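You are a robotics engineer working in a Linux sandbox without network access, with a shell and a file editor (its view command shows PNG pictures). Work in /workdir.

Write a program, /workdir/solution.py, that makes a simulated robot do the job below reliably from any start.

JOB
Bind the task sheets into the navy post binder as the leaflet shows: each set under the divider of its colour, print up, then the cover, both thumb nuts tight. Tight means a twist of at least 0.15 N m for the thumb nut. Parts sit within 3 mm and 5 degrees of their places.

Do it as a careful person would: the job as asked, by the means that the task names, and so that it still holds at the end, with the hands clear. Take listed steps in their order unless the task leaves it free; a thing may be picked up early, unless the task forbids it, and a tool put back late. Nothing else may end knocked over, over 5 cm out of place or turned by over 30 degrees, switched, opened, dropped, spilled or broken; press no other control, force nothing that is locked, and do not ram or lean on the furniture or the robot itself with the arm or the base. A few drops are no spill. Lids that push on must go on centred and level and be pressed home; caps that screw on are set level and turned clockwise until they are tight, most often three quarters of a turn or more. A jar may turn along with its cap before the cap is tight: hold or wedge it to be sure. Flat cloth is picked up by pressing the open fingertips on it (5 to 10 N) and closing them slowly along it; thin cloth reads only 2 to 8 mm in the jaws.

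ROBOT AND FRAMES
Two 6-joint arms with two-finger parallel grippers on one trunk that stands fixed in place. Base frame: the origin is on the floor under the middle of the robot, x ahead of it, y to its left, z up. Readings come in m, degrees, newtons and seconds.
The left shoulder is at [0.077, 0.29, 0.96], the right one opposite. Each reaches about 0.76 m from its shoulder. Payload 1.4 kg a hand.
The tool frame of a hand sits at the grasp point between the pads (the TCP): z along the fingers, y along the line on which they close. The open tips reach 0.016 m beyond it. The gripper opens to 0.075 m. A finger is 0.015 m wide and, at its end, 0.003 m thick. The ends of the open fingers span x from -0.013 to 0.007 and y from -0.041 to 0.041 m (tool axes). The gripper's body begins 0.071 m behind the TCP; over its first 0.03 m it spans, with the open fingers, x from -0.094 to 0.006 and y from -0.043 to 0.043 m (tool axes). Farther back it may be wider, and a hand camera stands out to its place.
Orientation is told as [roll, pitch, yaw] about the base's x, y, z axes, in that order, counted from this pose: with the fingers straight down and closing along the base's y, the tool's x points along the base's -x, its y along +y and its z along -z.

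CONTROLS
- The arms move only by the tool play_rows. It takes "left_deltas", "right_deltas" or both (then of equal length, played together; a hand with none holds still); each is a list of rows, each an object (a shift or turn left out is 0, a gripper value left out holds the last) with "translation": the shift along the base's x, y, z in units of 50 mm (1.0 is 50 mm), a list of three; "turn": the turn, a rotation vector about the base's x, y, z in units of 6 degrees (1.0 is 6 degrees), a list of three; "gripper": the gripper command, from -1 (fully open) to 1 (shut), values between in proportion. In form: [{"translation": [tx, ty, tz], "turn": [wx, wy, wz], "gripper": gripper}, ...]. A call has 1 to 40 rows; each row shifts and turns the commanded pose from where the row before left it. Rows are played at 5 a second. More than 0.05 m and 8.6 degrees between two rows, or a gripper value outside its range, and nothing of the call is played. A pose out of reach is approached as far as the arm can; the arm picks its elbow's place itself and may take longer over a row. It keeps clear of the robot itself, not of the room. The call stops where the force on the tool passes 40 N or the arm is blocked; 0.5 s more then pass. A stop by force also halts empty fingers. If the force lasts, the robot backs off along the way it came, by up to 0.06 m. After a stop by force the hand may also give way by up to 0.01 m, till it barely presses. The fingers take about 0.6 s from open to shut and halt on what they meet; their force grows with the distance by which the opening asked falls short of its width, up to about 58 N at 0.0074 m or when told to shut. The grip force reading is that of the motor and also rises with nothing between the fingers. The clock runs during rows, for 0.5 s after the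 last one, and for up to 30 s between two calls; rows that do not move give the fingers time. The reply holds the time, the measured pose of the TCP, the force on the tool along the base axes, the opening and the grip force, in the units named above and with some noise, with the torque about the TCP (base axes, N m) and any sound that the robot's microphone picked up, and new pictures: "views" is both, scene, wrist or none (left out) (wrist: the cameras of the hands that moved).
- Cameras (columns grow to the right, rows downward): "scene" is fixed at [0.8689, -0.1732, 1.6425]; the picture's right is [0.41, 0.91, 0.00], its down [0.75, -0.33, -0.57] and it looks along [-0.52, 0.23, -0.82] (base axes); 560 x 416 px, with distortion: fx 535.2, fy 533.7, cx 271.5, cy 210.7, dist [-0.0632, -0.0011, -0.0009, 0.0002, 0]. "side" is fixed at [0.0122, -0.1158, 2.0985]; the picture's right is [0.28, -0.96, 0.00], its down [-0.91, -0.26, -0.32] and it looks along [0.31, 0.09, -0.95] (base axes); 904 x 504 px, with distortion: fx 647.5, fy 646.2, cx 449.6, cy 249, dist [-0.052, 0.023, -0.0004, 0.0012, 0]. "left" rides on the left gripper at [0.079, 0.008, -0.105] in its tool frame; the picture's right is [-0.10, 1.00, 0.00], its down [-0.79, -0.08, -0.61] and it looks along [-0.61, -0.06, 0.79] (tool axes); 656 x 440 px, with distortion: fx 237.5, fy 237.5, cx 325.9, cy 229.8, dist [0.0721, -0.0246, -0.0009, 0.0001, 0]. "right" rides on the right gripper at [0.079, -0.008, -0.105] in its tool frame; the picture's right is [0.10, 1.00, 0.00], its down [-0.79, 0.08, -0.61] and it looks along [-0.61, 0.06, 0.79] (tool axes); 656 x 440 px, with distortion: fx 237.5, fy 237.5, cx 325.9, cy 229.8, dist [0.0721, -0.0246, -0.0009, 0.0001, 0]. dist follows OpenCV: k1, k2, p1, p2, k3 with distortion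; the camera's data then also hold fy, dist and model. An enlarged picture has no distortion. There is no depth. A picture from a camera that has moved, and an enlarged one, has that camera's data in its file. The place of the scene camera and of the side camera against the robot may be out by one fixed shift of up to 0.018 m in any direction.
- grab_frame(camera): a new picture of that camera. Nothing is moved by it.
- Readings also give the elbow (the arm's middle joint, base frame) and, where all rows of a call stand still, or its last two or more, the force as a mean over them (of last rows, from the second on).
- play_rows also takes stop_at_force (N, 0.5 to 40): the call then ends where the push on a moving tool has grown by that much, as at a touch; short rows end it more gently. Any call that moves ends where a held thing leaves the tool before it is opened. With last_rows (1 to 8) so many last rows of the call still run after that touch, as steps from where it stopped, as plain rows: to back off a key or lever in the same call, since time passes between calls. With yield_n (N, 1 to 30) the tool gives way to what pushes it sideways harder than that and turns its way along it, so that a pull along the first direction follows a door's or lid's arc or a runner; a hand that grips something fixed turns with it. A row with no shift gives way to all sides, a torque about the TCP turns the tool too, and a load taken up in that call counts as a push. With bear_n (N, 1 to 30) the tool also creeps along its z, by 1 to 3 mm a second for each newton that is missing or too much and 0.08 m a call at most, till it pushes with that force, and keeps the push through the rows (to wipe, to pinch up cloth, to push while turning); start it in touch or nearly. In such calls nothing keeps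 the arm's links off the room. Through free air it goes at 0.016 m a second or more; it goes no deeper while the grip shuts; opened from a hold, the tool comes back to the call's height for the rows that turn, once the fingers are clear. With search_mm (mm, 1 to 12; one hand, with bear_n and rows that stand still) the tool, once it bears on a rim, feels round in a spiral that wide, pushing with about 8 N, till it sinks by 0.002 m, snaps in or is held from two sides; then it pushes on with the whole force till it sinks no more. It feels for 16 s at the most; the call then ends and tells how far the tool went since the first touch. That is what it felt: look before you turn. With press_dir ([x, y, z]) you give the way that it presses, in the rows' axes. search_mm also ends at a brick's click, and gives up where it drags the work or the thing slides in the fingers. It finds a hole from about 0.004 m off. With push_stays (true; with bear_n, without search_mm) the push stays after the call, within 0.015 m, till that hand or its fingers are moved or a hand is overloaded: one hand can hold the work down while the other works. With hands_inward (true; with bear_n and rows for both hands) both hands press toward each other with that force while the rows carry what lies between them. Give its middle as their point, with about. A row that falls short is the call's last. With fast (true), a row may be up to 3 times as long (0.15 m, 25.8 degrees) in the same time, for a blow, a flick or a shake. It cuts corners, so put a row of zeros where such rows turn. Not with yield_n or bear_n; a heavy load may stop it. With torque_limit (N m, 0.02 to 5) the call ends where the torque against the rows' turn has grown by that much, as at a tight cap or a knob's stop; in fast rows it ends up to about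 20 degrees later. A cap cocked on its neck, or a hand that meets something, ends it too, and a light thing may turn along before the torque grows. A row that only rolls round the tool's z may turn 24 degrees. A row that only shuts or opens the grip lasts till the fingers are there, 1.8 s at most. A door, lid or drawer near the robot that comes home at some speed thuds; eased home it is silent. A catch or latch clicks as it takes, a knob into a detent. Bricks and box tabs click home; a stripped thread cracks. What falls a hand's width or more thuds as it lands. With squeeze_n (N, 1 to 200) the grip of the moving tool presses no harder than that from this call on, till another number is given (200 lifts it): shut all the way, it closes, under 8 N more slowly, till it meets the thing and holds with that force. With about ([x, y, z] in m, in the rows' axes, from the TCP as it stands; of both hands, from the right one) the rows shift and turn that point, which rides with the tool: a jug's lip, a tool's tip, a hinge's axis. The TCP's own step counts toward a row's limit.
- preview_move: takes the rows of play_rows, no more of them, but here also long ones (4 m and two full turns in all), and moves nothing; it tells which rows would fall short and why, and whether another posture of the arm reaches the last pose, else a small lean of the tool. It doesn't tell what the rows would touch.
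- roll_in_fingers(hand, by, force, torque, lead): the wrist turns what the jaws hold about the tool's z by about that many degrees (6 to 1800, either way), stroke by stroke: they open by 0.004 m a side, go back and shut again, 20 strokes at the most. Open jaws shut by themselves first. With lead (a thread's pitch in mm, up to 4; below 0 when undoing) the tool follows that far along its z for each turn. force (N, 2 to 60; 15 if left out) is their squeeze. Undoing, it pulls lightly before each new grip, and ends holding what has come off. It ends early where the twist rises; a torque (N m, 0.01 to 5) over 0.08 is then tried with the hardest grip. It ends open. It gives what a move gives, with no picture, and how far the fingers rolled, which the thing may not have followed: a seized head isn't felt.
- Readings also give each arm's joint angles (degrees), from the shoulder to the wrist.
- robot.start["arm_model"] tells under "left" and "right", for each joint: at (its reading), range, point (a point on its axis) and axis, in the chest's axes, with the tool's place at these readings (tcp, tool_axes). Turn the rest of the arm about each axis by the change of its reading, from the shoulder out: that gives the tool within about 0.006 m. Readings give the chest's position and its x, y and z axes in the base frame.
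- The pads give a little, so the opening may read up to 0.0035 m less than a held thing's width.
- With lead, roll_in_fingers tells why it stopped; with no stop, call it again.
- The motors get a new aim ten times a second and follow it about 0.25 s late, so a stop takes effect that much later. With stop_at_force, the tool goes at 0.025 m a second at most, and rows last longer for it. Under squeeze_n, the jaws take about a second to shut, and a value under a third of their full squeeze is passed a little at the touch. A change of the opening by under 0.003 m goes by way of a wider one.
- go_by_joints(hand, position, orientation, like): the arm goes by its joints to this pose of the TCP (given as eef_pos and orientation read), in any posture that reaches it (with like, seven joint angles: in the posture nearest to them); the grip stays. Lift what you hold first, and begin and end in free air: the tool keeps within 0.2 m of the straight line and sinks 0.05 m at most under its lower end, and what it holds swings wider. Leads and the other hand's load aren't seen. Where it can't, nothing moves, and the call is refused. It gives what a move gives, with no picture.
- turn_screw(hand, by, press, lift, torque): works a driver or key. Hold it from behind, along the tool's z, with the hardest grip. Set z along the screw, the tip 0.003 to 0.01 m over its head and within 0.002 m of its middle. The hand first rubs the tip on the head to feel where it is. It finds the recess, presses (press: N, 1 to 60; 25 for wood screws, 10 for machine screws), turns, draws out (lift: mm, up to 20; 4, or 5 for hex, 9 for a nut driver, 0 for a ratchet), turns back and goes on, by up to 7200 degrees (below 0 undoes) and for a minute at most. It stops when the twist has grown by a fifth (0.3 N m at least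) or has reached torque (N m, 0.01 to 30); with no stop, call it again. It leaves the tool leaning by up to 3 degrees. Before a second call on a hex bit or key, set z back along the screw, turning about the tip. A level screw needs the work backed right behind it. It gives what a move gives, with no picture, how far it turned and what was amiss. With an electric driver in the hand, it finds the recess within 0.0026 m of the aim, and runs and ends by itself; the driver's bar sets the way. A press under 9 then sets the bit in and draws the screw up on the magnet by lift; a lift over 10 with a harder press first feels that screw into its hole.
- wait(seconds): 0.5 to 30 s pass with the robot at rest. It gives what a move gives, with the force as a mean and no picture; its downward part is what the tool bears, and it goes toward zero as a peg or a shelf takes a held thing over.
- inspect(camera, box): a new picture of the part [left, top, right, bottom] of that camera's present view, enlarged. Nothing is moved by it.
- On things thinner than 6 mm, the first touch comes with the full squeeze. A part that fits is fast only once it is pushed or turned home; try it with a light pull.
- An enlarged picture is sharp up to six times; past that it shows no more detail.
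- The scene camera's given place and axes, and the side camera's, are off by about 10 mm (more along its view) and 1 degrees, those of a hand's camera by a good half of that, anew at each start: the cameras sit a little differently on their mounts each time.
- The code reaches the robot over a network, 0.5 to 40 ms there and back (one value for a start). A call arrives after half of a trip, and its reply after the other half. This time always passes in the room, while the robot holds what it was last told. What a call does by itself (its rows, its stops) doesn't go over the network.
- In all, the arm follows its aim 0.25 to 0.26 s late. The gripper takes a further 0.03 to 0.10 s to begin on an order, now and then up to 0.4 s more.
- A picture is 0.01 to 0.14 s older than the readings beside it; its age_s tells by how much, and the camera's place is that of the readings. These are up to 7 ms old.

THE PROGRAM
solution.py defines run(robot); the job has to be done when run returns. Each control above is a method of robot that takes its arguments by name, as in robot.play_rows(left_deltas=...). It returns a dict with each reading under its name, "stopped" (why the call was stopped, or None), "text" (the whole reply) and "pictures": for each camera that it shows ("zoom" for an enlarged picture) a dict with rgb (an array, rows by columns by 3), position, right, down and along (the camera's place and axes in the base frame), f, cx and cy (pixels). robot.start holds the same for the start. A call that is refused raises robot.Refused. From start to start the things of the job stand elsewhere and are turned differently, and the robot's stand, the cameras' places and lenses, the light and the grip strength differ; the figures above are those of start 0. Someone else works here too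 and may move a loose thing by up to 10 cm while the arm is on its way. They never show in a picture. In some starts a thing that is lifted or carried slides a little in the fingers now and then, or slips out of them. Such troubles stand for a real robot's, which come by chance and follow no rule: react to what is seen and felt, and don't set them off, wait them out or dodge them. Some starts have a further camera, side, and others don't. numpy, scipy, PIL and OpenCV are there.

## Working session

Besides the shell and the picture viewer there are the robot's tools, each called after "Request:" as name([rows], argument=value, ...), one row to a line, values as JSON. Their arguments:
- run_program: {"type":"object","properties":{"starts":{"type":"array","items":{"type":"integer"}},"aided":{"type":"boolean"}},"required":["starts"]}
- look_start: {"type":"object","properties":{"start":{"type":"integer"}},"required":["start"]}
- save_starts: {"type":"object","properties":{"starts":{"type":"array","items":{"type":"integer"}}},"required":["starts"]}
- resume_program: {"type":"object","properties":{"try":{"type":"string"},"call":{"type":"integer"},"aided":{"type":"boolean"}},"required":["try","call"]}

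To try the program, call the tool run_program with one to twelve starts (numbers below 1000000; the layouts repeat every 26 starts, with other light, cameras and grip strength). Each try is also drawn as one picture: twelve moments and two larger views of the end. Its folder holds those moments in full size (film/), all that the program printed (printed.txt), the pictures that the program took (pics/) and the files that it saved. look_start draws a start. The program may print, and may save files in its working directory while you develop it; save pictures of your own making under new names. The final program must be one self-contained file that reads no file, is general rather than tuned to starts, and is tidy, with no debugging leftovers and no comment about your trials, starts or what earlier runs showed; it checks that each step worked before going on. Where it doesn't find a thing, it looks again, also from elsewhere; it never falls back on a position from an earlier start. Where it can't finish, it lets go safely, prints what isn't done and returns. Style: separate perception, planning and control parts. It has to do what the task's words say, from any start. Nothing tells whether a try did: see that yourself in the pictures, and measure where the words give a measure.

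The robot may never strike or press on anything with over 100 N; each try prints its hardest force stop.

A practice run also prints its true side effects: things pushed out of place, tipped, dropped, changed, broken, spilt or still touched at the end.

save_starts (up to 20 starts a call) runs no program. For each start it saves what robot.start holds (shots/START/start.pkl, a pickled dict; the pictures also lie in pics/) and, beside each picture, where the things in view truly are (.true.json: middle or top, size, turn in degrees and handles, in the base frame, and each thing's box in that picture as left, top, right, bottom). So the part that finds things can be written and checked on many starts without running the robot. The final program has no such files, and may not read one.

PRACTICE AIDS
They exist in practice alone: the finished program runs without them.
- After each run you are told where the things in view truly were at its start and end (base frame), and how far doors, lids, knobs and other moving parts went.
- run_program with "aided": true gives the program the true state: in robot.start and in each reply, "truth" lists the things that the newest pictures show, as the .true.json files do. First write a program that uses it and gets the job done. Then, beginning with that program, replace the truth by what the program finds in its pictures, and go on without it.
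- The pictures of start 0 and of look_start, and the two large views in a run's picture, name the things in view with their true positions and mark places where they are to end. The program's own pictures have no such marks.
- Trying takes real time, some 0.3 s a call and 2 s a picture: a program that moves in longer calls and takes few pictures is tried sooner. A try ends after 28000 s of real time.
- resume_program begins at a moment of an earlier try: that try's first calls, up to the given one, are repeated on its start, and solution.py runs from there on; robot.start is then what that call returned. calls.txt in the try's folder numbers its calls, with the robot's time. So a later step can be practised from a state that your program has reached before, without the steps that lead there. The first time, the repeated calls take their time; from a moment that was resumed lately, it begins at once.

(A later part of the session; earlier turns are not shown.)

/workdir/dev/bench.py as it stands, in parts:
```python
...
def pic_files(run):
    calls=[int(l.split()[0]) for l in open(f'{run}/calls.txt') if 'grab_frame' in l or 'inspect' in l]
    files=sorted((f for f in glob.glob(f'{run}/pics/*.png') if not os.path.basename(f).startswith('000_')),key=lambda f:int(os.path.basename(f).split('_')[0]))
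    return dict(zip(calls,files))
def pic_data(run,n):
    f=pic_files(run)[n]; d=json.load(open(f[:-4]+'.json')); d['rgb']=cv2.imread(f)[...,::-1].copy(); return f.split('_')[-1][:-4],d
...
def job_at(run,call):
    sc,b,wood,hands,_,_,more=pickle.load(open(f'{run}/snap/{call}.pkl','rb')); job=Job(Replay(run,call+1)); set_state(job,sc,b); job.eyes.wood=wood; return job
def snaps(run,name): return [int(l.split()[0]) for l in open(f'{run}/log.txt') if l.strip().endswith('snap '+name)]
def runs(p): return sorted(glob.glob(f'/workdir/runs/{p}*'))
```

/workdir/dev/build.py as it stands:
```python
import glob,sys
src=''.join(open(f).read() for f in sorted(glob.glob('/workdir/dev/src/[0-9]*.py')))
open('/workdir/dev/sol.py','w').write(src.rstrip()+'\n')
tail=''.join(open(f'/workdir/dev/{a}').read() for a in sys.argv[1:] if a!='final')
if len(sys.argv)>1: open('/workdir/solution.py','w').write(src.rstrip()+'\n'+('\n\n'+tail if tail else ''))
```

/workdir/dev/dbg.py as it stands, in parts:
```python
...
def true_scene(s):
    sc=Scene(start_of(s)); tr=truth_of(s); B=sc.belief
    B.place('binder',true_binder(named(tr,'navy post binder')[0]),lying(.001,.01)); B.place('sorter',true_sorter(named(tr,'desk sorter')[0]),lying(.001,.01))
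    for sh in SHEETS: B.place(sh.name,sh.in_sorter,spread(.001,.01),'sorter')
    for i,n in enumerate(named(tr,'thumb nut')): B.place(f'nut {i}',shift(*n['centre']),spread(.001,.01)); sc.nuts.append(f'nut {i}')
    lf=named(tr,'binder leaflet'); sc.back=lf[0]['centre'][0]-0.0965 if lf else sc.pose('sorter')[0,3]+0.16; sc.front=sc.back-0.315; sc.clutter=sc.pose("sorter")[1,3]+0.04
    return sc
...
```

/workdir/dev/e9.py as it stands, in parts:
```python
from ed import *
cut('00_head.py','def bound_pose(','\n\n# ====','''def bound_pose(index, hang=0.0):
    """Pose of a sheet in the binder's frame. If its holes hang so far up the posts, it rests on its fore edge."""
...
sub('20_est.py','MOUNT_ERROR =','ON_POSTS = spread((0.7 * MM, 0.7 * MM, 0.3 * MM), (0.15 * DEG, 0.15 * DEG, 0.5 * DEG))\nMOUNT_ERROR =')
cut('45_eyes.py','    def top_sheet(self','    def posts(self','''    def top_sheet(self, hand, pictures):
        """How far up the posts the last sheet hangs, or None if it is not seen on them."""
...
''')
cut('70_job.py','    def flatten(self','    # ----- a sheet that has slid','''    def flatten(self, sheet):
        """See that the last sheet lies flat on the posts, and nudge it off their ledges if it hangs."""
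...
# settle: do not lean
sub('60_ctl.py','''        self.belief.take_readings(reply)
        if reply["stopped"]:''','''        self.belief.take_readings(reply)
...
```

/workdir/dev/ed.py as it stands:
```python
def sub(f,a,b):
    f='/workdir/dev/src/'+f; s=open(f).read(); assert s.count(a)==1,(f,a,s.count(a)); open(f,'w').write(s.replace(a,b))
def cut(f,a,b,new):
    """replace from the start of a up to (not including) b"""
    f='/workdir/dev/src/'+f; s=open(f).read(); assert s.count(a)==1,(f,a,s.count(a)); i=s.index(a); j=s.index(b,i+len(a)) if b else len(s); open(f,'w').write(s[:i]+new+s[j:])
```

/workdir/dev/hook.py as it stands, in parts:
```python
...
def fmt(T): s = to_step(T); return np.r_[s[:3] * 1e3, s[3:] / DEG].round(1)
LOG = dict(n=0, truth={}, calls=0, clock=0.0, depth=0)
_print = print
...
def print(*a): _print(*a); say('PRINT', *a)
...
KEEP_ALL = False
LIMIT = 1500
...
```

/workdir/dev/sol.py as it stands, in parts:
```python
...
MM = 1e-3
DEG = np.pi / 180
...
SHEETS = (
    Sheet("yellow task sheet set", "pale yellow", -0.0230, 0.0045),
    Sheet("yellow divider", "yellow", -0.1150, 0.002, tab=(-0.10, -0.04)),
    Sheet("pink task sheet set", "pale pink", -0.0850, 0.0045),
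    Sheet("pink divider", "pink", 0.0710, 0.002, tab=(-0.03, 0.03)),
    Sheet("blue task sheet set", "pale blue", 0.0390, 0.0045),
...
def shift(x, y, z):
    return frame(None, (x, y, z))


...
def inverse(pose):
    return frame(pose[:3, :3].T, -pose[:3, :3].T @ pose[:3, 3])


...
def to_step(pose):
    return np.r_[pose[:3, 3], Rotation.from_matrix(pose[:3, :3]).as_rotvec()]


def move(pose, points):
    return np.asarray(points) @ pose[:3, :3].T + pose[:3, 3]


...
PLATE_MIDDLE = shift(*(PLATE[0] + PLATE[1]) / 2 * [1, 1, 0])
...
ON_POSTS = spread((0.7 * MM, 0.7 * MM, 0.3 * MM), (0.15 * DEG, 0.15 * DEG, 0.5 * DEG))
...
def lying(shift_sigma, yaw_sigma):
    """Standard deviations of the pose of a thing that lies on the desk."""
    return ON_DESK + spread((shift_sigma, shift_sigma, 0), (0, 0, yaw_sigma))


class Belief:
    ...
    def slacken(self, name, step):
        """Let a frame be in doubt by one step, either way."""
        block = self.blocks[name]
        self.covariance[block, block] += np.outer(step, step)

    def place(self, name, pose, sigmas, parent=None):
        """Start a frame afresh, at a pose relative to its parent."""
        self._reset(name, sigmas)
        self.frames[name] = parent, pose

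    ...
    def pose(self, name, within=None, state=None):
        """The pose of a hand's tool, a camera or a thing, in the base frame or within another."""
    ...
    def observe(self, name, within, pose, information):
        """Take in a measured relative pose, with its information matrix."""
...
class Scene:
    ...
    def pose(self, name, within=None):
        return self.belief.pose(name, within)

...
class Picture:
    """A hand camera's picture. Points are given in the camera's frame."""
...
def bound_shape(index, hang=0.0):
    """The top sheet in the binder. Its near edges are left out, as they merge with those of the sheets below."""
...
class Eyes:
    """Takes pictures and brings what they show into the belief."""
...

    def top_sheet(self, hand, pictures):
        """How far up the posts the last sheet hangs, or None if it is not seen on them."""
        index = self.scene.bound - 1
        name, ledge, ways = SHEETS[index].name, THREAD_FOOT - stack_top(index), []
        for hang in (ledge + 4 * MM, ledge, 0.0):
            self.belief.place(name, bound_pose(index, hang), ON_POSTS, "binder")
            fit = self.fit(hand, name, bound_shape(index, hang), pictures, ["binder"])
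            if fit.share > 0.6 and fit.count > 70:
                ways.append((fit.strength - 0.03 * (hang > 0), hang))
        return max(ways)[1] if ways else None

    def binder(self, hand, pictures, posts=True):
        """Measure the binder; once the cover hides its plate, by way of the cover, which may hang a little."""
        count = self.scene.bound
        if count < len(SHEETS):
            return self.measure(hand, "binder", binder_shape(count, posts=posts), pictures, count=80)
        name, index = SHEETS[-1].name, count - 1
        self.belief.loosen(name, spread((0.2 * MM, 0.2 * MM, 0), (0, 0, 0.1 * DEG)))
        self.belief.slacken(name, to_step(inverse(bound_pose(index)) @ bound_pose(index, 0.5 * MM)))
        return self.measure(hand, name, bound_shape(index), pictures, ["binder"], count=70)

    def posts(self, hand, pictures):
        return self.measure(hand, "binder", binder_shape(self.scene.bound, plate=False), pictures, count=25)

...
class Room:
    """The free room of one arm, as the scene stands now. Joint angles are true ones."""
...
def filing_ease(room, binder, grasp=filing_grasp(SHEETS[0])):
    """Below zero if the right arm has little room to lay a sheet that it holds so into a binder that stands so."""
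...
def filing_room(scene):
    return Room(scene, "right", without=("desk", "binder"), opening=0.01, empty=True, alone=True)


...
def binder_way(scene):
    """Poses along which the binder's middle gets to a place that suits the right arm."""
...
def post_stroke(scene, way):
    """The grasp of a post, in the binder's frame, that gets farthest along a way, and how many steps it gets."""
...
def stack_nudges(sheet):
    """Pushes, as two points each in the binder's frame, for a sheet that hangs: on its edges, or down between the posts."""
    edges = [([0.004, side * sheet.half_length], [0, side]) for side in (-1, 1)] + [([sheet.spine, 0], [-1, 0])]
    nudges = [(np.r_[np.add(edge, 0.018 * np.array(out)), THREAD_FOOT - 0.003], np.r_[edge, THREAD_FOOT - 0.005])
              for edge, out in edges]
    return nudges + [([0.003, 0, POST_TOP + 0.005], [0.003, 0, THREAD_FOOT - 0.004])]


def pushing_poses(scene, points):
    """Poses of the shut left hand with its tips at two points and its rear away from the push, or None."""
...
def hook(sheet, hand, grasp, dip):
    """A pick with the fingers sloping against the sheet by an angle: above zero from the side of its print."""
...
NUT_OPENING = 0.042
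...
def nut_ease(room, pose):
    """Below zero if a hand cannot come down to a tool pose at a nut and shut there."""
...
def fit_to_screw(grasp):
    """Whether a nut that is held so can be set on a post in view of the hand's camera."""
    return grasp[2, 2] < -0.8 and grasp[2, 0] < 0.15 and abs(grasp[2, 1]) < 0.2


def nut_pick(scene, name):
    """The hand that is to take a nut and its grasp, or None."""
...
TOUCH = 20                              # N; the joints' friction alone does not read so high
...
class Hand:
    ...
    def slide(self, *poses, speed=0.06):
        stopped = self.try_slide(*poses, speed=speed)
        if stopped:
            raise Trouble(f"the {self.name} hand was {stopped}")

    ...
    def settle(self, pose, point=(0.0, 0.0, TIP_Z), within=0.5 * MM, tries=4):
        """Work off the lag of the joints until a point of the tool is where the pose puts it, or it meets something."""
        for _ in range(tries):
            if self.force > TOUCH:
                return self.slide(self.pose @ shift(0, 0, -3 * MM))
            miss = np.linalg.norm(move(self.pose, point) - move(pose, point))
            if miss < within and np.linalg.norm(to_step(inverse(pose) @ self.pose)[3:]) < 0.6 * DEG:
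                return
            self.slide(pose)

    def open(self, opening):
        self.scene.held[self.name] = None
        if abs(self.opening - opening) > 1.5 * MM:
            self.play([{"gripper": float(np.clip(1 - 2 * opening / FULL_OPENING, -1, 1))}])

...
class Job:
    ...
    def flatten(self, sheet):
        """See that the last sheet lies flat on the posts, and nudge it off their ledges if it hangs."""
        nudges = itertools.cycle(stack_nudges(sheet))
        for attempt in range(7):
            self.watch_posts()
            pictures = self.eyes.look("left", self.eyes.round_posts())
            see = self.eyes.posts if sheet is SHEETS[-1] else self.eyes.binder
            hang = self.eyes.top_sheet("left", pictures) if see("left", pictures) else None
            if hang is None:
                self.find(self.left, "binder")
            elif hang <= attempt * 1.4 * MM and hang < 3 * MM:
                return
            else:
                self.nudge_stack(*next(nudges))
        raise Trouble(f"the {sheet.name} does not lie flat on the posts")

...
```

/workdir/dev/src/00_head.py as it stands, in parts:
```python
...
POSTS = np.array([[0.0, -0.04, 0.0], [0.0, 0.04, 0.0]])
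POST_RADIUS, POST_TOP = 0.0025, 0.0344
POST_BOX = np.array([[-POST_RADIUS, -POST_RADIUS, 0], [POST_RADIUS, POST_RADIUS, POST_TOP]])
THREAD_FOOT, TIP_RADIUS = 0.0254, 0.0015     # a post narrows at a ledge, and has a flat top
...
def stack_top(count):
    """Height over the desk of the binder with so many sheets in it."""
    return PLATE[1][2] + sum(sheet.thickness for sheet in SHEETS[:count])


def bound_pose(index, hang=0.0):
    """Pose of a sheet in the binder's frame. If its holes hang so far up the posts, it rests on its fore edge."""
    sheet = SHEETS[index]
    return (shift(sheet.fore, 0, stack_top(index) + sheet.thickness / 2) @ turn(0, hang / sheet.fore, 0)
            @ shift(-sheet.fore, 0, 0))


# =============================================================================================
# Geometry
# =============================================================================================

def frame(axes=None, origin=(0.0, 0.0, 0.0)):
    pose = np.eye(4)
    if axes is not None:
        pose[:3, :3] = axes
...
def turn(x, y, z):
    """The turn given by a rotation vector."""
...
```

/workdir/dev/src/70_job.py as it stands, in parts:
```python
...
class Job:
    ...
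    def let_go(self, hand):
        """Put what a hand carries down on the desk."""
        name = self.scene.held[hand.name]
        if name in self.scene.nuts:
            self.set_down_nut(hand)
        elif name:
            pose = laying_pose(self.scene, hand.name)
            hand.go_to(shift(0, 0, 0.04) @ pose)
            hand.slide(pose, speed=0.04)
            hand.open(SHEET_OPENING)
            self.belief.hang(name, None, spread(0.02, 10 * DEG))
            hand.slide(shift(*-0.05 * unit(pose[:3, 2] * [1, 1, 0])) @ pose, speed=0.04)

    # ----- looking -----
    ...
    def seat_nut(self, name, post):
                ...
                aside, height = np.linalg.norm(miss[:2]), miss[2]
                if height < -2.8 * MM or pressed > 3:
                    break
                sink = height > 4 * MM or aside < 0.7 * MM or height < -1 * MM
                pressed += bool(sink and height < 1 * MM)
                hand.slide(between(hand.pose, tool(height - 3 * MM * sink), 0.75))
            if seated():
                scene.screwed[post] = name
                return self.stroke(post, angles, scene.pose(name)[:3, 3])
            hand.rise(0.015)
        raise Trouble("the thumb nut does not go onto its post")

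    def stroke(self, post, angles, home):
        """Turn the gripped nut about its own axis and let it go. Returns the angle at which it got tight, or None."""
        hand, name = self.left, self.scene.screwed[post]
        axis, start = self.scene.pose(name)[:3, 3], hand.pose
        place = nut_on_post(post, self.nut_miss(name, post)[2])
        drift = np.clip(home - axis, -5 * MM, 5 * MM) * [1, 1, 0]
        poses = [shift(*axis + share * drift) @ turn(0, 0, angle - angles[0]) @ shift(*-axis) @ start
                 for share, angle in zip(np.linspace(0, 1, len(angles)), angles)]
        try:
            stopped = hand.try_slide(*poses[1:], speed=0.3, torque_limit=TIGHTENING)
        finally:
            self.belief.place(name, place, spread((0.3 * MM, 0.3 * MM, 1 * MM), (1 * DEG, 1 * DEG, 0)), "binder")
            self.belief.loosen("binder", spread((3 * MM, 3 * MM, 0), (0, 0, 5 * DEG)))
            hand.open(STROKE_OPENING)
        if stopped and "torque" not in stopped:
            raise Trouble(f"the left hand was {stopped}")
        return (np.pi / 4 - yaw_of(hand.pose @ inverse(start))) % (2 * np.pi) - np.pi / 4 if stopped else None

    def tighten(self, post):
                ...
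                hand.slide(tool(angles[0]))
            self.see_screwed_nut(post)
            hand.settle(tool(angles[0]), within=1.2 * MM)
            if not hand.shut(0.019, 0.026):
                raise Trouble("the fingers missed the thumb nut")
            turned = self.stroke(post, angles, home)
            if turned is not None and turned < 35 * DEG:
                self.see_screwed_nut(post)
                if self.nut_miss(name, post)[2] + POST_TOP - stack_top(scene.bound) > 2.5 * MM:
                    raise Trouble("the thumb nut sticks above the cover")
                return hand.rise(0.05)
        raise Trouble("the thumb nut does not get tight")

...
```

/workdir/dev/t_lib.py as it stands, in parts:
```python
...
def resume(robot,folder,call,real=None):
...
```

```bash
cd /workdir/dev; export OMP_NUM_THREADS=1 OPENBLAS_NUM_THREADS=1; cat > e10.py <<'E'
from ed import *
cut('60_ctl.py','''        for _ in range(tries):
            if self.force''','''    def open(self''','''        for left in reversed(range(tries + 1)):
            if self.force > TOUCH:
                return self.slide(self.pose @ shift(0, 0, -3 * MM))
            miss = np.linalg.norm(move(self.pose, point) - move(pose, point))
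            if not left or (miss < within and np.linalg.norm(to_step(inverse(pose) @ self.pose)[3:]) < 0.6 * DEG):
                return
            self.slide(pose)

''')
E
python3 e10.py; python3 build.py; python3 - <<'E'
import re,glob,numpy as np
F=[]
for f in glob.glob('/workdir/runs/02[07]*/log.txt'):
    m=[np.linalg.norm(eval(x)) for x in re.findall(r' F (\[[^\]]*\])',open(f).read())]
    if m: F.append((round(np.median(m)),round(np.percentile(m,90)),round(max(m))))
print(F)
E
cat > t6.py <<'E'
from bench import *
import time
for s in range(26):
    sc=true_scene(s); way=binder_way(sc); b=way[-1]@inverse(PLATE_MIDDLE); so=sc.pose('sorter'); t=time.time()
    g,steps=post_stroke(sc,way)
    picks=[nut_pick(sc,n) for n in sc.nuts]
    E=[p and (p[0][0]+'dn'[not fit_to_screw(p[1])],round(float(nut_ease(Room(sc,p[0],without=[n],opening=NUT_OPENING,alone=True),sc.pose(n)@p[1])),1)) for p,n in zip(picks,sc.nuts)]
    sc.belief.place('binder',b,lying(.001,.01)); sc.bound=4
    print(s,fmt(way[-1])[[0,1,5]],round(filing_ease(filing_room(sc),b),2),steps,len(way),E,[int(pushing_poses(sc,move(b,list(n))) is not None) for n in stack_nudges(SHEETS[3])],round(time.time()-t,1))
E
python3 t6.py
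cat > t15.py <<'E'
from bench import *
import sol
for run in runs('027'):
    L=open(run+'/log.txt').read(); out=[]
    for n in snaps(run,'bind_sheet')[1:8]:
        job=job_at(run,n); sc=job.scene
        try: (a,w),(b,z)=pic_data(run,n-1),pic_data(run,n)
        except KeyError: out.append('-'); continue
        P=[Picture(w,job.eyes.wood['left']),Picture(z,job.eyes.wood['left'])]; R=[]
        f0=Eyes.fit
        def fit(*a,**k): f=f0(*a,**k); R.append(f.strength); return f
        job.eyes.fit=lambda *a,**k: fit(job.eyes,*a,**k)
        h=job.eyes.top_sheet('left',P); out.append(f"{'' if h==0 else '!'}{R[2]:.2f}/{max(R[:2]):.2f}")
    print(run[-3:],' '.join(out))
E
python3 t15.py
```

```text
[(7, 10, 14), (5, 10, 14), (5, 9, 11), (6, 11, 24), (5, 9, 11), (9, 12, 17), (7, 10, 12), (5, 9, 14), (6, 9, 15), (9, 12, 14), (7, 11, 17), (6, 11, 12), (6, 9, 13), (8, 10, 12), (7, 10, 13), (6, 9, 22), (6, 9, 13), (7, 10, 12), (7, 12, 17), (5, 9, 11), (6, 10, 12), (6, 10, 13), (7, 11, 15)]
0 [416. 380. -95.] 1.15 30 30 [('ld', 1.0), ('rd', 1.0)] [1, 1, 1, 1] 2.5
1 [402. 420. -90.] 0.85 15 15 [('ld', 1.0), ('rd', 1.0)] [1, 1, 1, 1] 3.3
2 [408. 380. -95.] 1.07 20 20 [('ln', 1.0), ('rd', 1.0)] [1, 1, 1, 1] 2.9
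3 [406. 400. -90.] 1.02 25 25 [('ld', 1.0), ('ld', 1.0)] [1, 1, 1, 1] 3.1
4 [ 447.5  380.  -105. ] 1.0 29 29 [('rn', 0.5), ('ld', 1.0)] [1, 1, 1, 1] 2.4
5 [ 446.  380. -105.] 1.02 17 17 [('ld', 1.0), ('rn', 1.0)] [1, 1, 1, 1] 3.3
6 [ 439.5  380.  -100. ] 1.06 20 20 [('rn', 0.9), ('rd', 1.0)] [1, 1, 1, 1] 2.5
7 [356. 420. -75.] 0.92 24 24 [('ld', 1.0), ('ld', 1.0)] [0, 1, 1, 1] 2.5
8 [ 462.5  360.  -110. ] 1.07 16 16 [('ld', 1.0), ('rd', 1.0)] [1, 1, 1, 1] 3.0
9 [ 416.  360. -100.] 0.87 22 22 [('ld', 0.8), ('ld', 1.0)] [1, 1, 1, 1] 2.4
10 [ 424.  400. -100.] 0.96 7 7 [('ld', 1.0), ('ld', 1.0)] [1, 1, 1, 1] 2.0
11 [434. 380. -85.] 1.0 32 32 [('rn', 1.0), ('ld', 1.0)] [1, 1, 1, 1] 2.1
12 [ 456.  360. -110.] 1.1 12 12 [('ld', 1.0), ('ld', 0.8)] [1, 1, 1, 1] 2.1
13 [ 446.  420. -100.] 0.0 17 17 [('ld', 0.7), ('ld', 1.0)] [1, 1, 1, 1] 2.3
14 [415. 380. -95.] 1.16 17 17 [('ld', 1.0), ('ld', 1.0)] [1, 1, 1, 1] 2.5
15 [ 462.5  360.  -105. ] 1.11 19 19 [('rd', 1.0), ('ld', 1.0)] [1, 1, 1, 1] 2.6
16 [ 446.  380. -105.] 1.0 20 20 [('ld', 1.0), ('ld', 1.0)] [1, 1, 1, 1] 2.5
17 [411. 420. -95.] 0.83 18 18 [('ld', 1.0), ('ld', 1.0)] [1, 1, 1, 1] 3.2
18 [467. 360. -90.] 1.03 22 22 [('ld', 1.0), ('rd', 1.0)] [1, 1, 1, 1] 2.3
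19 [ 450.  380. -105.] 1.0 20 20 [('ld', 1.0), ('rd', 1.0)] [1, 1, 1, 1] 2.3
20 [ 459.  380. -105.] 0.9 8 8 [('ld', 0.2), ('ld', 1.0)] [1, 1, 1, 1] 2.1
21 [462.5 340.  -80. ] 1.05 17 17 [('rd', 1.0), ('ld', 1.0)] [1, 1, 1, 1] 2.3
22 [413. 380. -95.] 1.16 18 18 [('rn', 0.9), ('ln', 1.0)] [1, 1, 1, 1] 1.7
23 [ 426.  400. -100.] 0.95 13 13 [('ld', 1.0), ('ld', 1.0)] [1, 1, 1, 1] 2.6
24 [416. 380. -95.] 1.15 12 12 [('ld', 1.0), ('rd', 1.0)] [1, 1, 1, 1] 2.0
25 [ 396.  400. -100.] 0.09 13 13 [('ld', 0.8), ('ld', 0.9)] [1, 1, 1, 1] 2.2
124 1.00/0.43 0.96/0.55 0.99/0.62 0.94/0.63 1.00/0.70 0.95/0.95
125 0.95/0.52 0.87/0.78 0.98/0.79 0.92/0.71 - - -
126 1.00/0.61 0.97/0.59 1.00/0.67 0.97/0.73 1.00/0.76 0.97/0.97
127 1.00/0.65 0.97/0.65 1.00/0.70 0.95/0.69 1.00/0.80 0.97/0.97
128 1.00/0.50 0.96/0.65 1.00/0.66 0.97/0.72 1.00/0.78 0.96/0.96
129 0.94/0.64 0.87/0.63 1.00/0.68 0.88/0.72 1.00/0.82 0.95/0.96
130 1.00/0.53 0.95/0.59 1.00/0.65 0.95/0.64 1.00/0.89 !0.91/0.96
131 1.00/0.45 0.94/0.61 1.00/0.67 0.95/0.67 1.00/0.81 - !0.87/0.95
132 1.00/0.56 0.98/0.67 1.00/0.70 0.95/0.72 1.00/0.79 0.97/0.97
133 1.00/0.63 0.96/0.58 1.00/0.65 0.96/0.76 1.00/0.80 0.95/0.93
134 1.00/0.59 0.96/0.60 1.00/0.66 0.96/0.70 1.00/0.80 0.95/0.95
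135 - 0.93/0.50 0.94/0.52 1.00/0.65 0.96/0.65 - -
```

```bash
cd /workdir/dev; export OMP_NUM_THREADS=1 OPENBLAS_NUM_THREADS=1; cat > e11.py <<'E'
from ed import *
cut('00_head.py','def bound_pose(','\n\n# ====','''def bound_pose(index, hang=0.0):
    """Pose of a sheet in the binder's frame. It rests on its fore edge, and its holes may hang so far up the posts."""
    sheet = SHEETS[index]
    return (shift(sheet.fore, 0, stack_top(index) + sheet.thickness / 2) @ turn(0, (POST_COLLAR + hang) / sheet.fore, 0)
            @ shift(-sheet.fore, 0, 0))


def hinge_step(index, hang):
    return to_step(inverse(bound_pose(index)) @ bound_pose(index, hang))
''')
sub('00_head.py','POST_RADIUS, POST_TOP = 0.0025, 0.0344','POST_RADIUS, POST_COLLAR, POST_TOP = 0.0025, 0.0011, 0.0344')
cut('45_eyes.py','    def top_sheet(self','    def binder(self','''    def top_sheet(self, hand, pictures):
        """How far up the posts the last sheet hangs, or None if it is not seen on them."""
        index = self.scene.bound - 1
        name, ways = SHEETS[index].name, []

        def suppose(hang):
            self.belief.place(name, bound_pose(index, hang), ON_POSTS, "binder")
            self.belief.slacken(name, hinge_step(index, 2 * MM))

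        for hang in (0.0, THREAD_FOOT - POST_COLLAR - stack_top(index)):
            suppose(hang)
            fit = self.fit(hand, name, bound_shape(index, hang), pictures, ["binder"])
            ways.append((fit.strength - 0.02 * (hang > 0), hang, fit))
        _, hang, fit = max(ways, key=lambda way: way[0])
        if fit.share < 0.6 or fit.count < 70:
            return None
        suppose(hang)
        self.belief.observe(name, f"{hand} camera", fit.pose, fit.information)
        return (self.scene.pose(name, "binder") - bound_pose(index))[2, 3]

''')
sub('45_eyes.py','''        name, index = SHEETS[-1].name, count - 1
''','''        name = SHEETS[-1].name
''')
sub('45_eyes.py','to_step(inverse(bound_pose(index)) @ bound_pose(index, 0.5 * MM))','hinge_step(count - 1, 0.5 * MM)')
sub('45_eyes.py','bound_shape(index), pictures, ["binder"], count=70)','bound_shape(count - 1), pictures, ["binder"], count=70)')
sub('70_job.py','elif hang <= attempt * 1.4 * MM and hang < 3 * MM:','elif hang < min(2.0 + 0.3 * attempt, 3.0) * MM:')
E
python3 e11.py; python3 build.py; cat > t15.py <<'E'
from bench import *
import sol
for run in runs('027')[int(sys.argv[1])::2]:
    out=[]
    for n in (snaps(run,'bind_sheet')[1:8]+snaps(run,'fasten')[:1]):
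        job=job_at(run,n); sc=job.scene
        if n not in pic_files(run) and n-1 in pic_files(run): n-=1
        try: (a,w),(b,z)=pic_data(run,n-1),pic_data(run,n)
        except KeyError: out.append('-'); continue
        if 'fasten' in open(run+'/log.txt').read() and n==snaps(run,'fasten')[0]-1: pass
        P=[Picture(w,job.eyes.wood['left']),Picture(z,job.eyes.wood['left'])]; R=[]
        def fit(*a,**k): f=Eyes.fit(job.eyes,*a,**k); R.append(f.strength); return f
        job.eyes.fit=fit
        h=job.eyes.top_sheet('left',P); out.append(f"{h*1e3:4.1f}({R[0]:.2f}/{R[1]:.2f})")
    print(run[-3:],' '.join(out))
E
python3 t15.py 0 > /tmp/a.txt & python3 t15.py 1; wait; cat /tmp/a.txt
```

```text
125 -0.1(0.95/0.68) -0.1(0.89/0.75) -0.5(0.99/0.98) -0.2(0.92/0.93) - - -
127 -0.3(1.00/0.99) -0.3(0.97/0.97) -0.2(1.00/1.00) -0.4(0.96/0.96) -0.1(1.00/1.00) -0.0(0.97/0.97)  0.1(0.95/0.95)
129 -0.0(0.94/0.67) -0.1(0.88/0.89)  0.3(1.00/1.00) -0.1(0.91/0.88)  0.0(1.00/1.00) -0.1(0.95/0.95) -0.3(0.94/0.94)
131  0.7(1.00/0.57)  0.4(0.94/0.60)  0.6(1.00/0.65)  0.3(0.95/0.67)  0.4(1.00/1.00) -  3.2(0.95/0.95)  1.9(0.93/0.94)
133  0.1(1.00/0.98) -0.1(0.96/0.54)  0.4(1.00/1.00)  0.5(0.96/0.96) -0.2(1.00/1.00) -0.6(0.96/0.96) -0.3(0.95/0.95)
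135 - -0.5(0.91/0.47)  0.0(0.93/0.94) -0.1(1.00/0.66)  0.2(0.96/0.65) - -
124 -0.0(1.00/0.37)  0.1(0.97/0.56) -0.0(0.99/0.61)  0.6(0.94/0.94)  0.3(1.00/1.00)  0.2(0.95/0.95) -0.3(0.94/0.95)
126 -0.1(1.00/0.60) -0.3(0.97/0.63) -0.3(1.00/1.00) -0.3(0.97/0.98) -0.2(1.00/1.00) -0.6(0.97/0.97) -0.2(0.99/0.99)
128  0.3(1.00/0.58)  0.4(0.96/0.63)  0.2(1.00/0.67) -0.0(0.96/0.68) -0.3(1.00/1.00) -0.2(0.96/0.96) -0.6(0.94/0.93)
130  0.3(1.00/0.82)  0.5(0.95/0.96)  0.1(1.00/0.99)  0.0(0.95/0.96)  1.9(1.00/1.00)  2.6(0.95/0.96)  0.2(0.93/0.94)
132 -0.4(1.00/0.74) -0.1(0.98/0.98) -0.0(1.00/1.00) -0.1(0.95/0.96) -1.1(1.00/1.00) -0.8(0.97/0.97) -0.3(0.98/0.98)
134  0.5(1.00/0.59)  0.3(0.96/0.96)  0.2(1.00/0.67)  0.2(0.96/0.66) -0.0(1.00/1.00) -0.1(0.95/0.95) -0.3(0.97/0.96)
```

```bash
cd /workdir/dev; cat > e12.py <<'E'
from ed import *
sub('70_job.py','return self.stroke(post, angles, scene.pose(name)[:3, 3])','return self.stroke(post, angles, scene.pose(name)[:3, 3], press=2 * MM)')
sub('70_job.py','def stroke(self, post, angles, home):','def stroke(self, post, angles, home, press=0.0):')
sub('70_job.py','* [1, 1, 0]\n        poses = [shift(*axis + share','* [1, 1, 0] - [0, 0, press]\n        poses = [shift(*axis + share')
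sub('70_job.py','POST_TOP - stack_top(scene.bound) > 2.5 * MM','POST_TOP - POST_COLLAR - stack_top(scene.bound) > 2.8 * MM')
E
python3 e12.py; cat t_lib.py; grep -n "snap bind_sheet" ../runs/027_start135/log.txt | tail -6; grep -h -B1 "> fasten\|snap finish" ../runs/027*/log.txt | head -0; for r in ../runs/027*; do grep -B2 "snap fasten\|snap finish" $r/log.txt | grep " nut \[" | awk '{printf "%s ", $0}' | grep -o "nut \[[^]]*\]" | tr '\n' ' '; echo; done
```

```text
def truth(job,name,tag,hand='left'):
    LOG['truth'].pop(name,None); job.eyes.robot.grab_frame(camera='scene'); t=LOG['truth'].get(name,[{}])[-1]
    r=LOG['reply']; say('TRUTH',tag,[t.get(k) for k in ('centre','yaw','tilt')],'believed',fmt(job.scene.pose(name)@SHEET_NAMED[name].middle),'open',r[hand+'_opening'],'F',r[hand+'_ft_force'],'grip',r[hand+'_grip_force'],'tip',(move(job.hands[hand].pose,[0.005,0,TIP_Z])*1e3).round(1))
def resume(robot,folder,call,real=None):
    job=restore(Spy(robot),'/workdir/runs/'+folder,call); job.left.rebase(); job.right.rebase(); LOG['calls']=real or call; return job
def see(job,sheet,point=None):
    eyes=job.eyes; job.look_at(job.left,eyes.hint(sheet.name) if point is None else point,distance=0.3); _print('found',eyes.find_fallen('left',sheet),fmt(job.scene.pose(sheet.name))); truth(job,sheet.name,'seen')
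def watch(job,sheet,*names):
    """truth after each of these Hand methods"""
    for n in names:
        def wrap_(n,f):
            def g(self,*a,**k):
                r=f(self,*a,**k); truth(job,sheet.name,n,self.name); return r
            setattr(Hand,n,g)
        wrap_(n,getattr(Hand,n))
def guarded(f):
    def run(robot):
        try: f(robot)
        except Exception:
            import traceback; say(traceback.format_exc()); _print(traceback.format_exc().splitlines()[-1])
    return run
210: 189  251.1  snap bind_sheet
279: 258  358.7  snap bind_sheet
322: 298  419.4  snap bind_sheet
365: 338  479.6  snap bind_sheet
408: 378  540.2  snap bind_sheet
451: 418  600.0  snap bind_sheet
nut [-0.1  0.2 -8.6] nut [-0.  -0.1 -8.1] nut [-0.2  0.1 -8.3] 

nut [-0.1  0.1 -8.5] nut [-0.   0.1 -8.1] nut [-0.1  0.  -8.2] 
nut [-0.1  0.1 -7.9] nut [-0.1  0.  -8.3] nut [-0.1  0.1 -8.2] 

nut [-0.   0.1 -8.8] nut [-0.   0.  -8.1] nut [-0.1  0.1 -8.9] 
nut [-0.  -0.1 -8.9] nut [-0.  -0.  -7.7] nut [-0.1 -0.  -8.6] 
nut [-0.1  0.1 -7.6] nut [-0.1 -0.  -8.1] nut [-0.1 -0.  -7.8] 
nut [-0.1  0.1 -8.9] nut [-0.  0. -8.] nut [-0.1  0.  -8.3] 
nut [-0.1  0.1 -8.8] nut [-0.1 -0.  -8.3] nut [-0.1  0.  -8.3] 
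nut [-0.1  0.1 -7.9] nut [-0.1  0.  -8.1] nut [-0.1 -0.  -8. ] 
```

```bash
cd /workdir/dev; cat > t_exp.py <<'E'
CASES = CASELIST
@guarded
def run(robot):
    global LIMIT, KEEP_ALL
    clock, folder, snap, code = min(CASES, key=lambda c: abs(c[0] - robot.start['clock']))
    job = resume(robot, folder, snap); LIMIT = robot.start['clock'] + 700; scene = job.scene
    try: exec(code, globals() | dict(job=job, scene=scene))
    except Trouble as t: print('Stopped', t)
    _print('clock', LOG['clock'])
E
cat > exp.py <<'E'
# usage: exp.py run:snap:code ...
import sys,glob,subprocess
C=[]
for a in sys.argv[1:]:
    r,n,code=a.split(':',2); f=glob.glob(f'/workdir/runs/{r}*')[0]
    t=[float(l.split()[1]) for l in open(f+'/log.txt') if l.split()[0]==n and 'snap' in l][0]; C.append((t,f.split('/')[-1],int(n),code))
open('/workdir/dev/t_exp2.py','w').write(open('/workdir/dev/t_exp.py').read().replace('CASELIST',repr(C)))
subprocess.run('python3 build.py hook.py t_lib.py t_exp2.py',shell=True,cwd='/workdir/dev'); print([c[:3] for c in C])
E
python3 exp.py "027_start135:258:job.flatten(SHEETS[4])" "027_start128:265:job.persist(job.fetch_nut)" "027_start131:301:job.flatten(SHEETS[6]); job.persist(job.fasten,1)"
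```

```text
[(358.7, '027_start135', 258), (367.1, '027_start128', 265), (416.0, '027_start131', 301)]
```

Request:
resume_program(try="027_start135", call=258)

```text
start 135: the program ran to its end; ended at 376 s after 16 calls; force stops 0; side effects: none; picture: runs/028_start135/film.png
truly, at the start (base frame, m): navy post binder middle [0.476, 0.157, 0.767], turned -112.0 degrees; yellow task sheet set middle [0.458, -0.253, 0.83], turned -85.0 degrees; yellow divider middle [0.448, -0.344, 0.837], turned 83.0 degrees; pink task sheet set middle [0.451, -0.315, 0.83], turned -85.0 degrees; pink divider middle [0.47, -0.159, 0.837], turned 83.0 degrees; blue task sheet set middle [0.466, -0.191, 0.83], turned -85.0 degrees; blue divider middle [0.455, -0.283, 0.837], turned 83.0 degrees; navy binder cover middle [0.462, -0.222, 0.841], turned -85.0 degrees; thumb nut middle [0.453, -0.043, 0.757], turned -73.0 degrees; thumb nut middle [0.544, -0.115, 0.763], turned 179.0 degrees; desk sorter middle [0.461, -0.23, 0.776], turned -97.0 degrees; binder leaflet middle [0.73, 0.055, 0.883], turned -90.0 degrees; highlighter cap middle [0.609, -0.461, 0.759], turned 178.0 degrees
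truly, at the end (base frame, m): navy post binder middle [0.492, 0.336, 0.767], turned -110.0 degrees; yellow task sheet set middle [0.495, 0.341, 0.756], turned -110.0 degrees; yellow divider middle [0.491, 0.334, 0.759], turned -110.0 degrees; pink task sheet set middle [0.493, 0.341, 0.763], turned -110.0 degrees; pink divider middle [0.491, 0.334, 0.766], turned -110.0 degrees; blue task sheet set middle [0.493, 0.341, 0.769], turned -110.0 degrees; blue divider middle [0.455, -0.283, 0.837], turned 83.0 degrees; navy binder cover middle [0.462, -0.222, 0.841], turned -73.0 degrees; thumb nut middle [0.453, -0.043, 0.757], turned -73.0 degrees; thumb nut middle [0.544, -0.115, 0.763], turned 179.0 degrees; desk sorter middle [0.461, -0.23, 0.776], turned -97.0 degrees; highlighter cap middle [0.609, -0.461, 0.759], turned 178.0 degrees; highlighter middle [0.612, -0.413, 0.759], turned 177.0 degrees; binder leaflet middle [0.73, 0.055, 0.883], turned -90.0 degrees; number 7 TASK UPDATE-labelled sheet middle [0.842, 0.434, 0.752], its own corners [[0.697, 0.543, 0.751], [0.691, 0.333, 0.751], [0.988, 0.325, 0.751], [0.994, 0.535, 0.752]], 100% lying open; number 2 ADMIN-labelled sheet middle [0.842, 0.452, 0.75], its own corners [[0.703, 0.57, 0.75], [0.685, 0.361, 0.75], [0.981, 0.335, 0.75], [0.999, 0.544, 0.75]], 100% lying open
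clock 375.1
```

Request:
resume_program(try="027_start128", call=265)

```text
start 128: the program ran to its end; ended at 416 s after 35 calls; force stops 1, the hardest at 40 N; side effects: binder nut0 is still touched; picture: runs/029_start128/film.png
truly, at the start (base frame, m): navy post binder middle [0.427, 0.241, 0.767], turned -124.0 degrees; yellow task sheet set middle [0.447, -0.118, 0.83], turned -98.0 degrees; yellow divider middle [0.443, -0.21, 0.837], turned 88.0 degrees; pink task sheet set middle [0.444, -0.18, 0.83], turned -98.0 degrees; pink divider middle [0.45, -0.024, 0.837], turned 88.0 degrees; blue task sheet set middle [0.449, -0.056, 0.83], turned -98.0 degrees; blue divider middle [0.445, -0.148, 0.837], turned 88.0 degrees; navy binder cover middle [0.448, -0.087, 0.841], turned -97.0 degrees; thumb nut middle [0.34, 0.019, 0.76], turned -153.0 degrees; thumb nut middle [0.496, -0.284, 0.757], turned -73.0 degrees; highlighter cap middle [0.559, -0.361, 0.759], turned 178.0 degrees; desk sorter middle [0.447, -0.095, 0.776], turned -92.0 degrees; highlighter middle [0.562, -0.313, 0.759], turned 177.0 degrees; marker pen cap middle [0.604, -0.351, 0.759], turned 2.0 degrees; marker pen middle [0.602, -0.303, 0.759], turned 3.0 degrees
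truly, at the end (base frame, m): navy post binder middle [0.427, 0.382, 0.767], turned -104.0 degrees; yellow task sheet set middle [0.428, 0.387, 0.756], turned -104.0 degrees; yellow divider middle [0.426, 0.381, 0.759], turned -104.0 degrees; pink task sheet set middle [0.428, 0.387, 0.763], turned -104.0 degrees; pink divider middle [0.426, 0.38, 0.766], turned -104.0 degrees; blue task sheet set middle [0.428, 0.387, 0.769], turned -104.0 degrees; blue divider middle [0.426, 0.38, 0.772], turned -104.0 degrees; navy binder cover middle [0.427, 0.382, 0.775], turned -104.0 degrees; thumb nut middle [0.339, 0.021, 0.796], turned -153.0 degrees; thumb nut middle [0.496, -0.284, 0.757], turned -73.0 degrees; desk sorter middle [0.447, -0.095, 0.776], turned -92.0 degrees; glue stick middle [0.59, -0.14, 0.793], turned -90.0 degrees; glue stick cap middle [0.59, -0.14, 0.831], turned -90.0 degrees; binder leaflet middle [0.68, 0.155, 0.883], turned -90.0 degrees; highlighter cap middle [0.559, -0.361, 0.759], turned 178.0 degrees; highlighter middle [0.562, -0.313, 0.759], turned 177.0 degrees
Trying again: the fingers missed the thumb nut.
clock 415.5
```

Request:
resume_program(try="027_start131", call=301)

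```text
start 131: the program ran to its end; ended at 648 s after 140 calls; force stops 0; side effects: none; picture: runs/030_start131/film.png
truly, at the start (base frame, m): navy post binder middle [0.464, 0.311, 0.767], turned -19.0 degrees; yellow task sheet set middle [0.47, -0.073, 0.83], turned -90.0 degrees; yellow divider middle [0.47, -0.165, 0.837], turned 90.0 degrees; pink task sheet set middle [0.47, -0.135, 0.83], turned -90.0 degrees; pink divider middle [0.47, 0.021, 0.837], turned 90.0 degrees; blue task sheet set middle [0.47, -0.011, 0.83], turned -90.0 degrees; blue divider middle [0.47, -0.103, 0.837], turned 90.0 degrees; navy binder cover middle [0.47, -0.042, 0.841], turned -90.0 degrees; thumb nut middle [0.369, 0.121, 0.757], turned -147.0 degrees; thumb nut middle [0.516, -0.236, 0.757], turned 114.0 degrees; desk sorter middle [0.47, -0.05, 0.776], turned -90.0 degrees; highlighter cap middle [0.609, -0.311, 0.759], turned 178.0 degrees; binder leaflet middle [0.706, 0.219, 0.883], turned -89.0 degrees; highlighter middle [0.612, -0.263, 0.759], turned 177.0 degrees; marker pen cap middle [0.654, -0.301, 0.759], turned 2.0 degrees
truly, at the end (base frame, m): navy post binder middle [0.429, 0.392, 0.767], turned -97.0 degrees; yellow task sheet set middle [0.429, 0.397, 0.756], turned -97.0 degrees; yellow divider middle [0.428, 0.39, 0.759], turned -97.0 degrees; pink task sheet set middle [0.429, 0.397, 0.763], turned -97.0 degrees; pink divider middle [0.428, 0.39, 0.766], turned -97.0 degrees; blue task sheet set middle [0.429, 0.397, 0.769], turned -97.0 degrees; blue divider middle [0.428, 0.39, 0.772], turned -97.0 degrees; navy binder cover middle [0.428, 0.392, 0.775], turned -97.0 degrees; thumb nut middle [0.477, 0.454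, 0.783], turned -90.0 degrees; thumb nut middle [0.516, -0.236, 0.757], turned 114.0 degrees; binder leaflet middle [0.706, 0.219, 0.883], turned -89.0 degrees; number 7 TASK UPDATE-labelled sheet middle [0.842, 0.584, 0.752], its own corners [[0.697, 0.693, 0.751], [0.691, 0.483, 0.751], [0.988, 0.475, 0.751], [0.994, 0.685, 0.752]], 100% lying open; number 2 ADMIN-labelled sheet middle [0.842, 0.602, 0.75], its own corners [[0.703, 0.72, 0.75], [0.685, 0.511, 0.75], [0.981, 0.485, 0.75], [0.999, 0.694, 0.75]], 100% lying open; number 13 HR-labelled sheet middle [0.877, 0.587, 0.753], its own corners [[0.705, 0.644, 0.752], [0.766, 0.443, 0.75], [1.05, 0.53, 0.751], [0.989, 0.73, 0.753]], 100% lying open; highlighter cap middle [0.609, -0.311, 0.759], turned 178.0 degrees
clock 647.9
```

```bash
cd /workdir; ls runs | tail -20; tail -80 runs/029_start128/log.txt | cut -c1-250
```

```text
025_start100
026_start100
026_start103
026_start109
026_start117
027_start124
027_start125
027_start126
027_start127
027_start128
027_start129
027_start130
027_start131
027_start132
027_start133
027_start134
027_start135
028_start135
029_start128
030_start131
 265  367.1  > fetch_nut
 265  367.1   > find_nut
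 265  367.1    > nut_places
 265  367.1     = <generator object Job.nut_places at 0x7f475b440af0> 
 265  367.1    > look_at left [0.403, -0.007, 0.761]
 266  370.6     = True 
 267  370.6    m75 left sorter: True 0.97 0.97 212 d [ 3.1  0.4 -1.2 -0.6  0.5  0. ]
 268  370.6    found thumb nut 1 [341.   11.5 760.1] tilt 39
 268  370.6    = ('thumb nut 1', 'left', '.') 
 268  370.6   > pick_nut left thumb nut 1 .
 272  381.7    m76 left thumb nut 1: True 0.95 0.94 194 d [ 1.9  6.7  1.3  0.8  0.1 -0.2]
 275  383.5    m77 left thumb nut 1: True 0.97 0.92 196 d [-0.3 -0.3 -1.   0.1 -0.   0.1]
 278  386.4    > shut 0.019 0.026
 279  387.1     STOP play_rows stopped in row 1 (left hand): the force on the tool passed its limit at 40 N (the readings are from after the stop); the commanded pose is now the measured one
 279  387.1     = False left 33.1
 279  387.1    ! the fingers missed the thumb nut
 279  387.1   ! the fingers missed the thumb nut
 279  387.1  PRINT Trying again: the fingers missed the thumb nut.
 279  387.1  > back_off
 281  389.6  > fetch_nut
 281  389.6   > find_nut
 281  389.6    > nut_places
 281  389.6     = <generator object Job.nut_places at 0x7f475b440af0> 
 281  389.6    > look_at left [0.34, 0.012, 0.76]
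 282  397.0     = True 
 283  397.0    m78 left sorter: True 0.96 0.96 241 d [-1.1  0.3  0.5 -0.1  0.3  0.1]
 284  397.0    found thumb nut 1 [343.1  13.4 758.1] tilt 39
 284  397.0    = ('thumb nut 1', 'left', '.') 
 284  397.0   > pick_nut left thumb nut 1 .
 288  406.9    m79 left thumb nut 1: True 0.97 0.95 196 d [ 2.5  4.8  4.3  0.7  0.  -0.3]
 291  408.6    m80 left thumb nut 1: True 0.97 0.94 196 d [-0.3 -0.9  0.1 -0.3  0.1 -0. ]
 296  413.0    > shut 0.019 0.026
 297  413.9     = True left 23.2
 298  415.5    = True 
 300  415.5   m81 left thumb nut 1: True 0.98 0.91 126 d [ 0.5 -0.1  1.3 -0.5 -0.1  0. ]
 300  415.5   = thumb nut 1 
```

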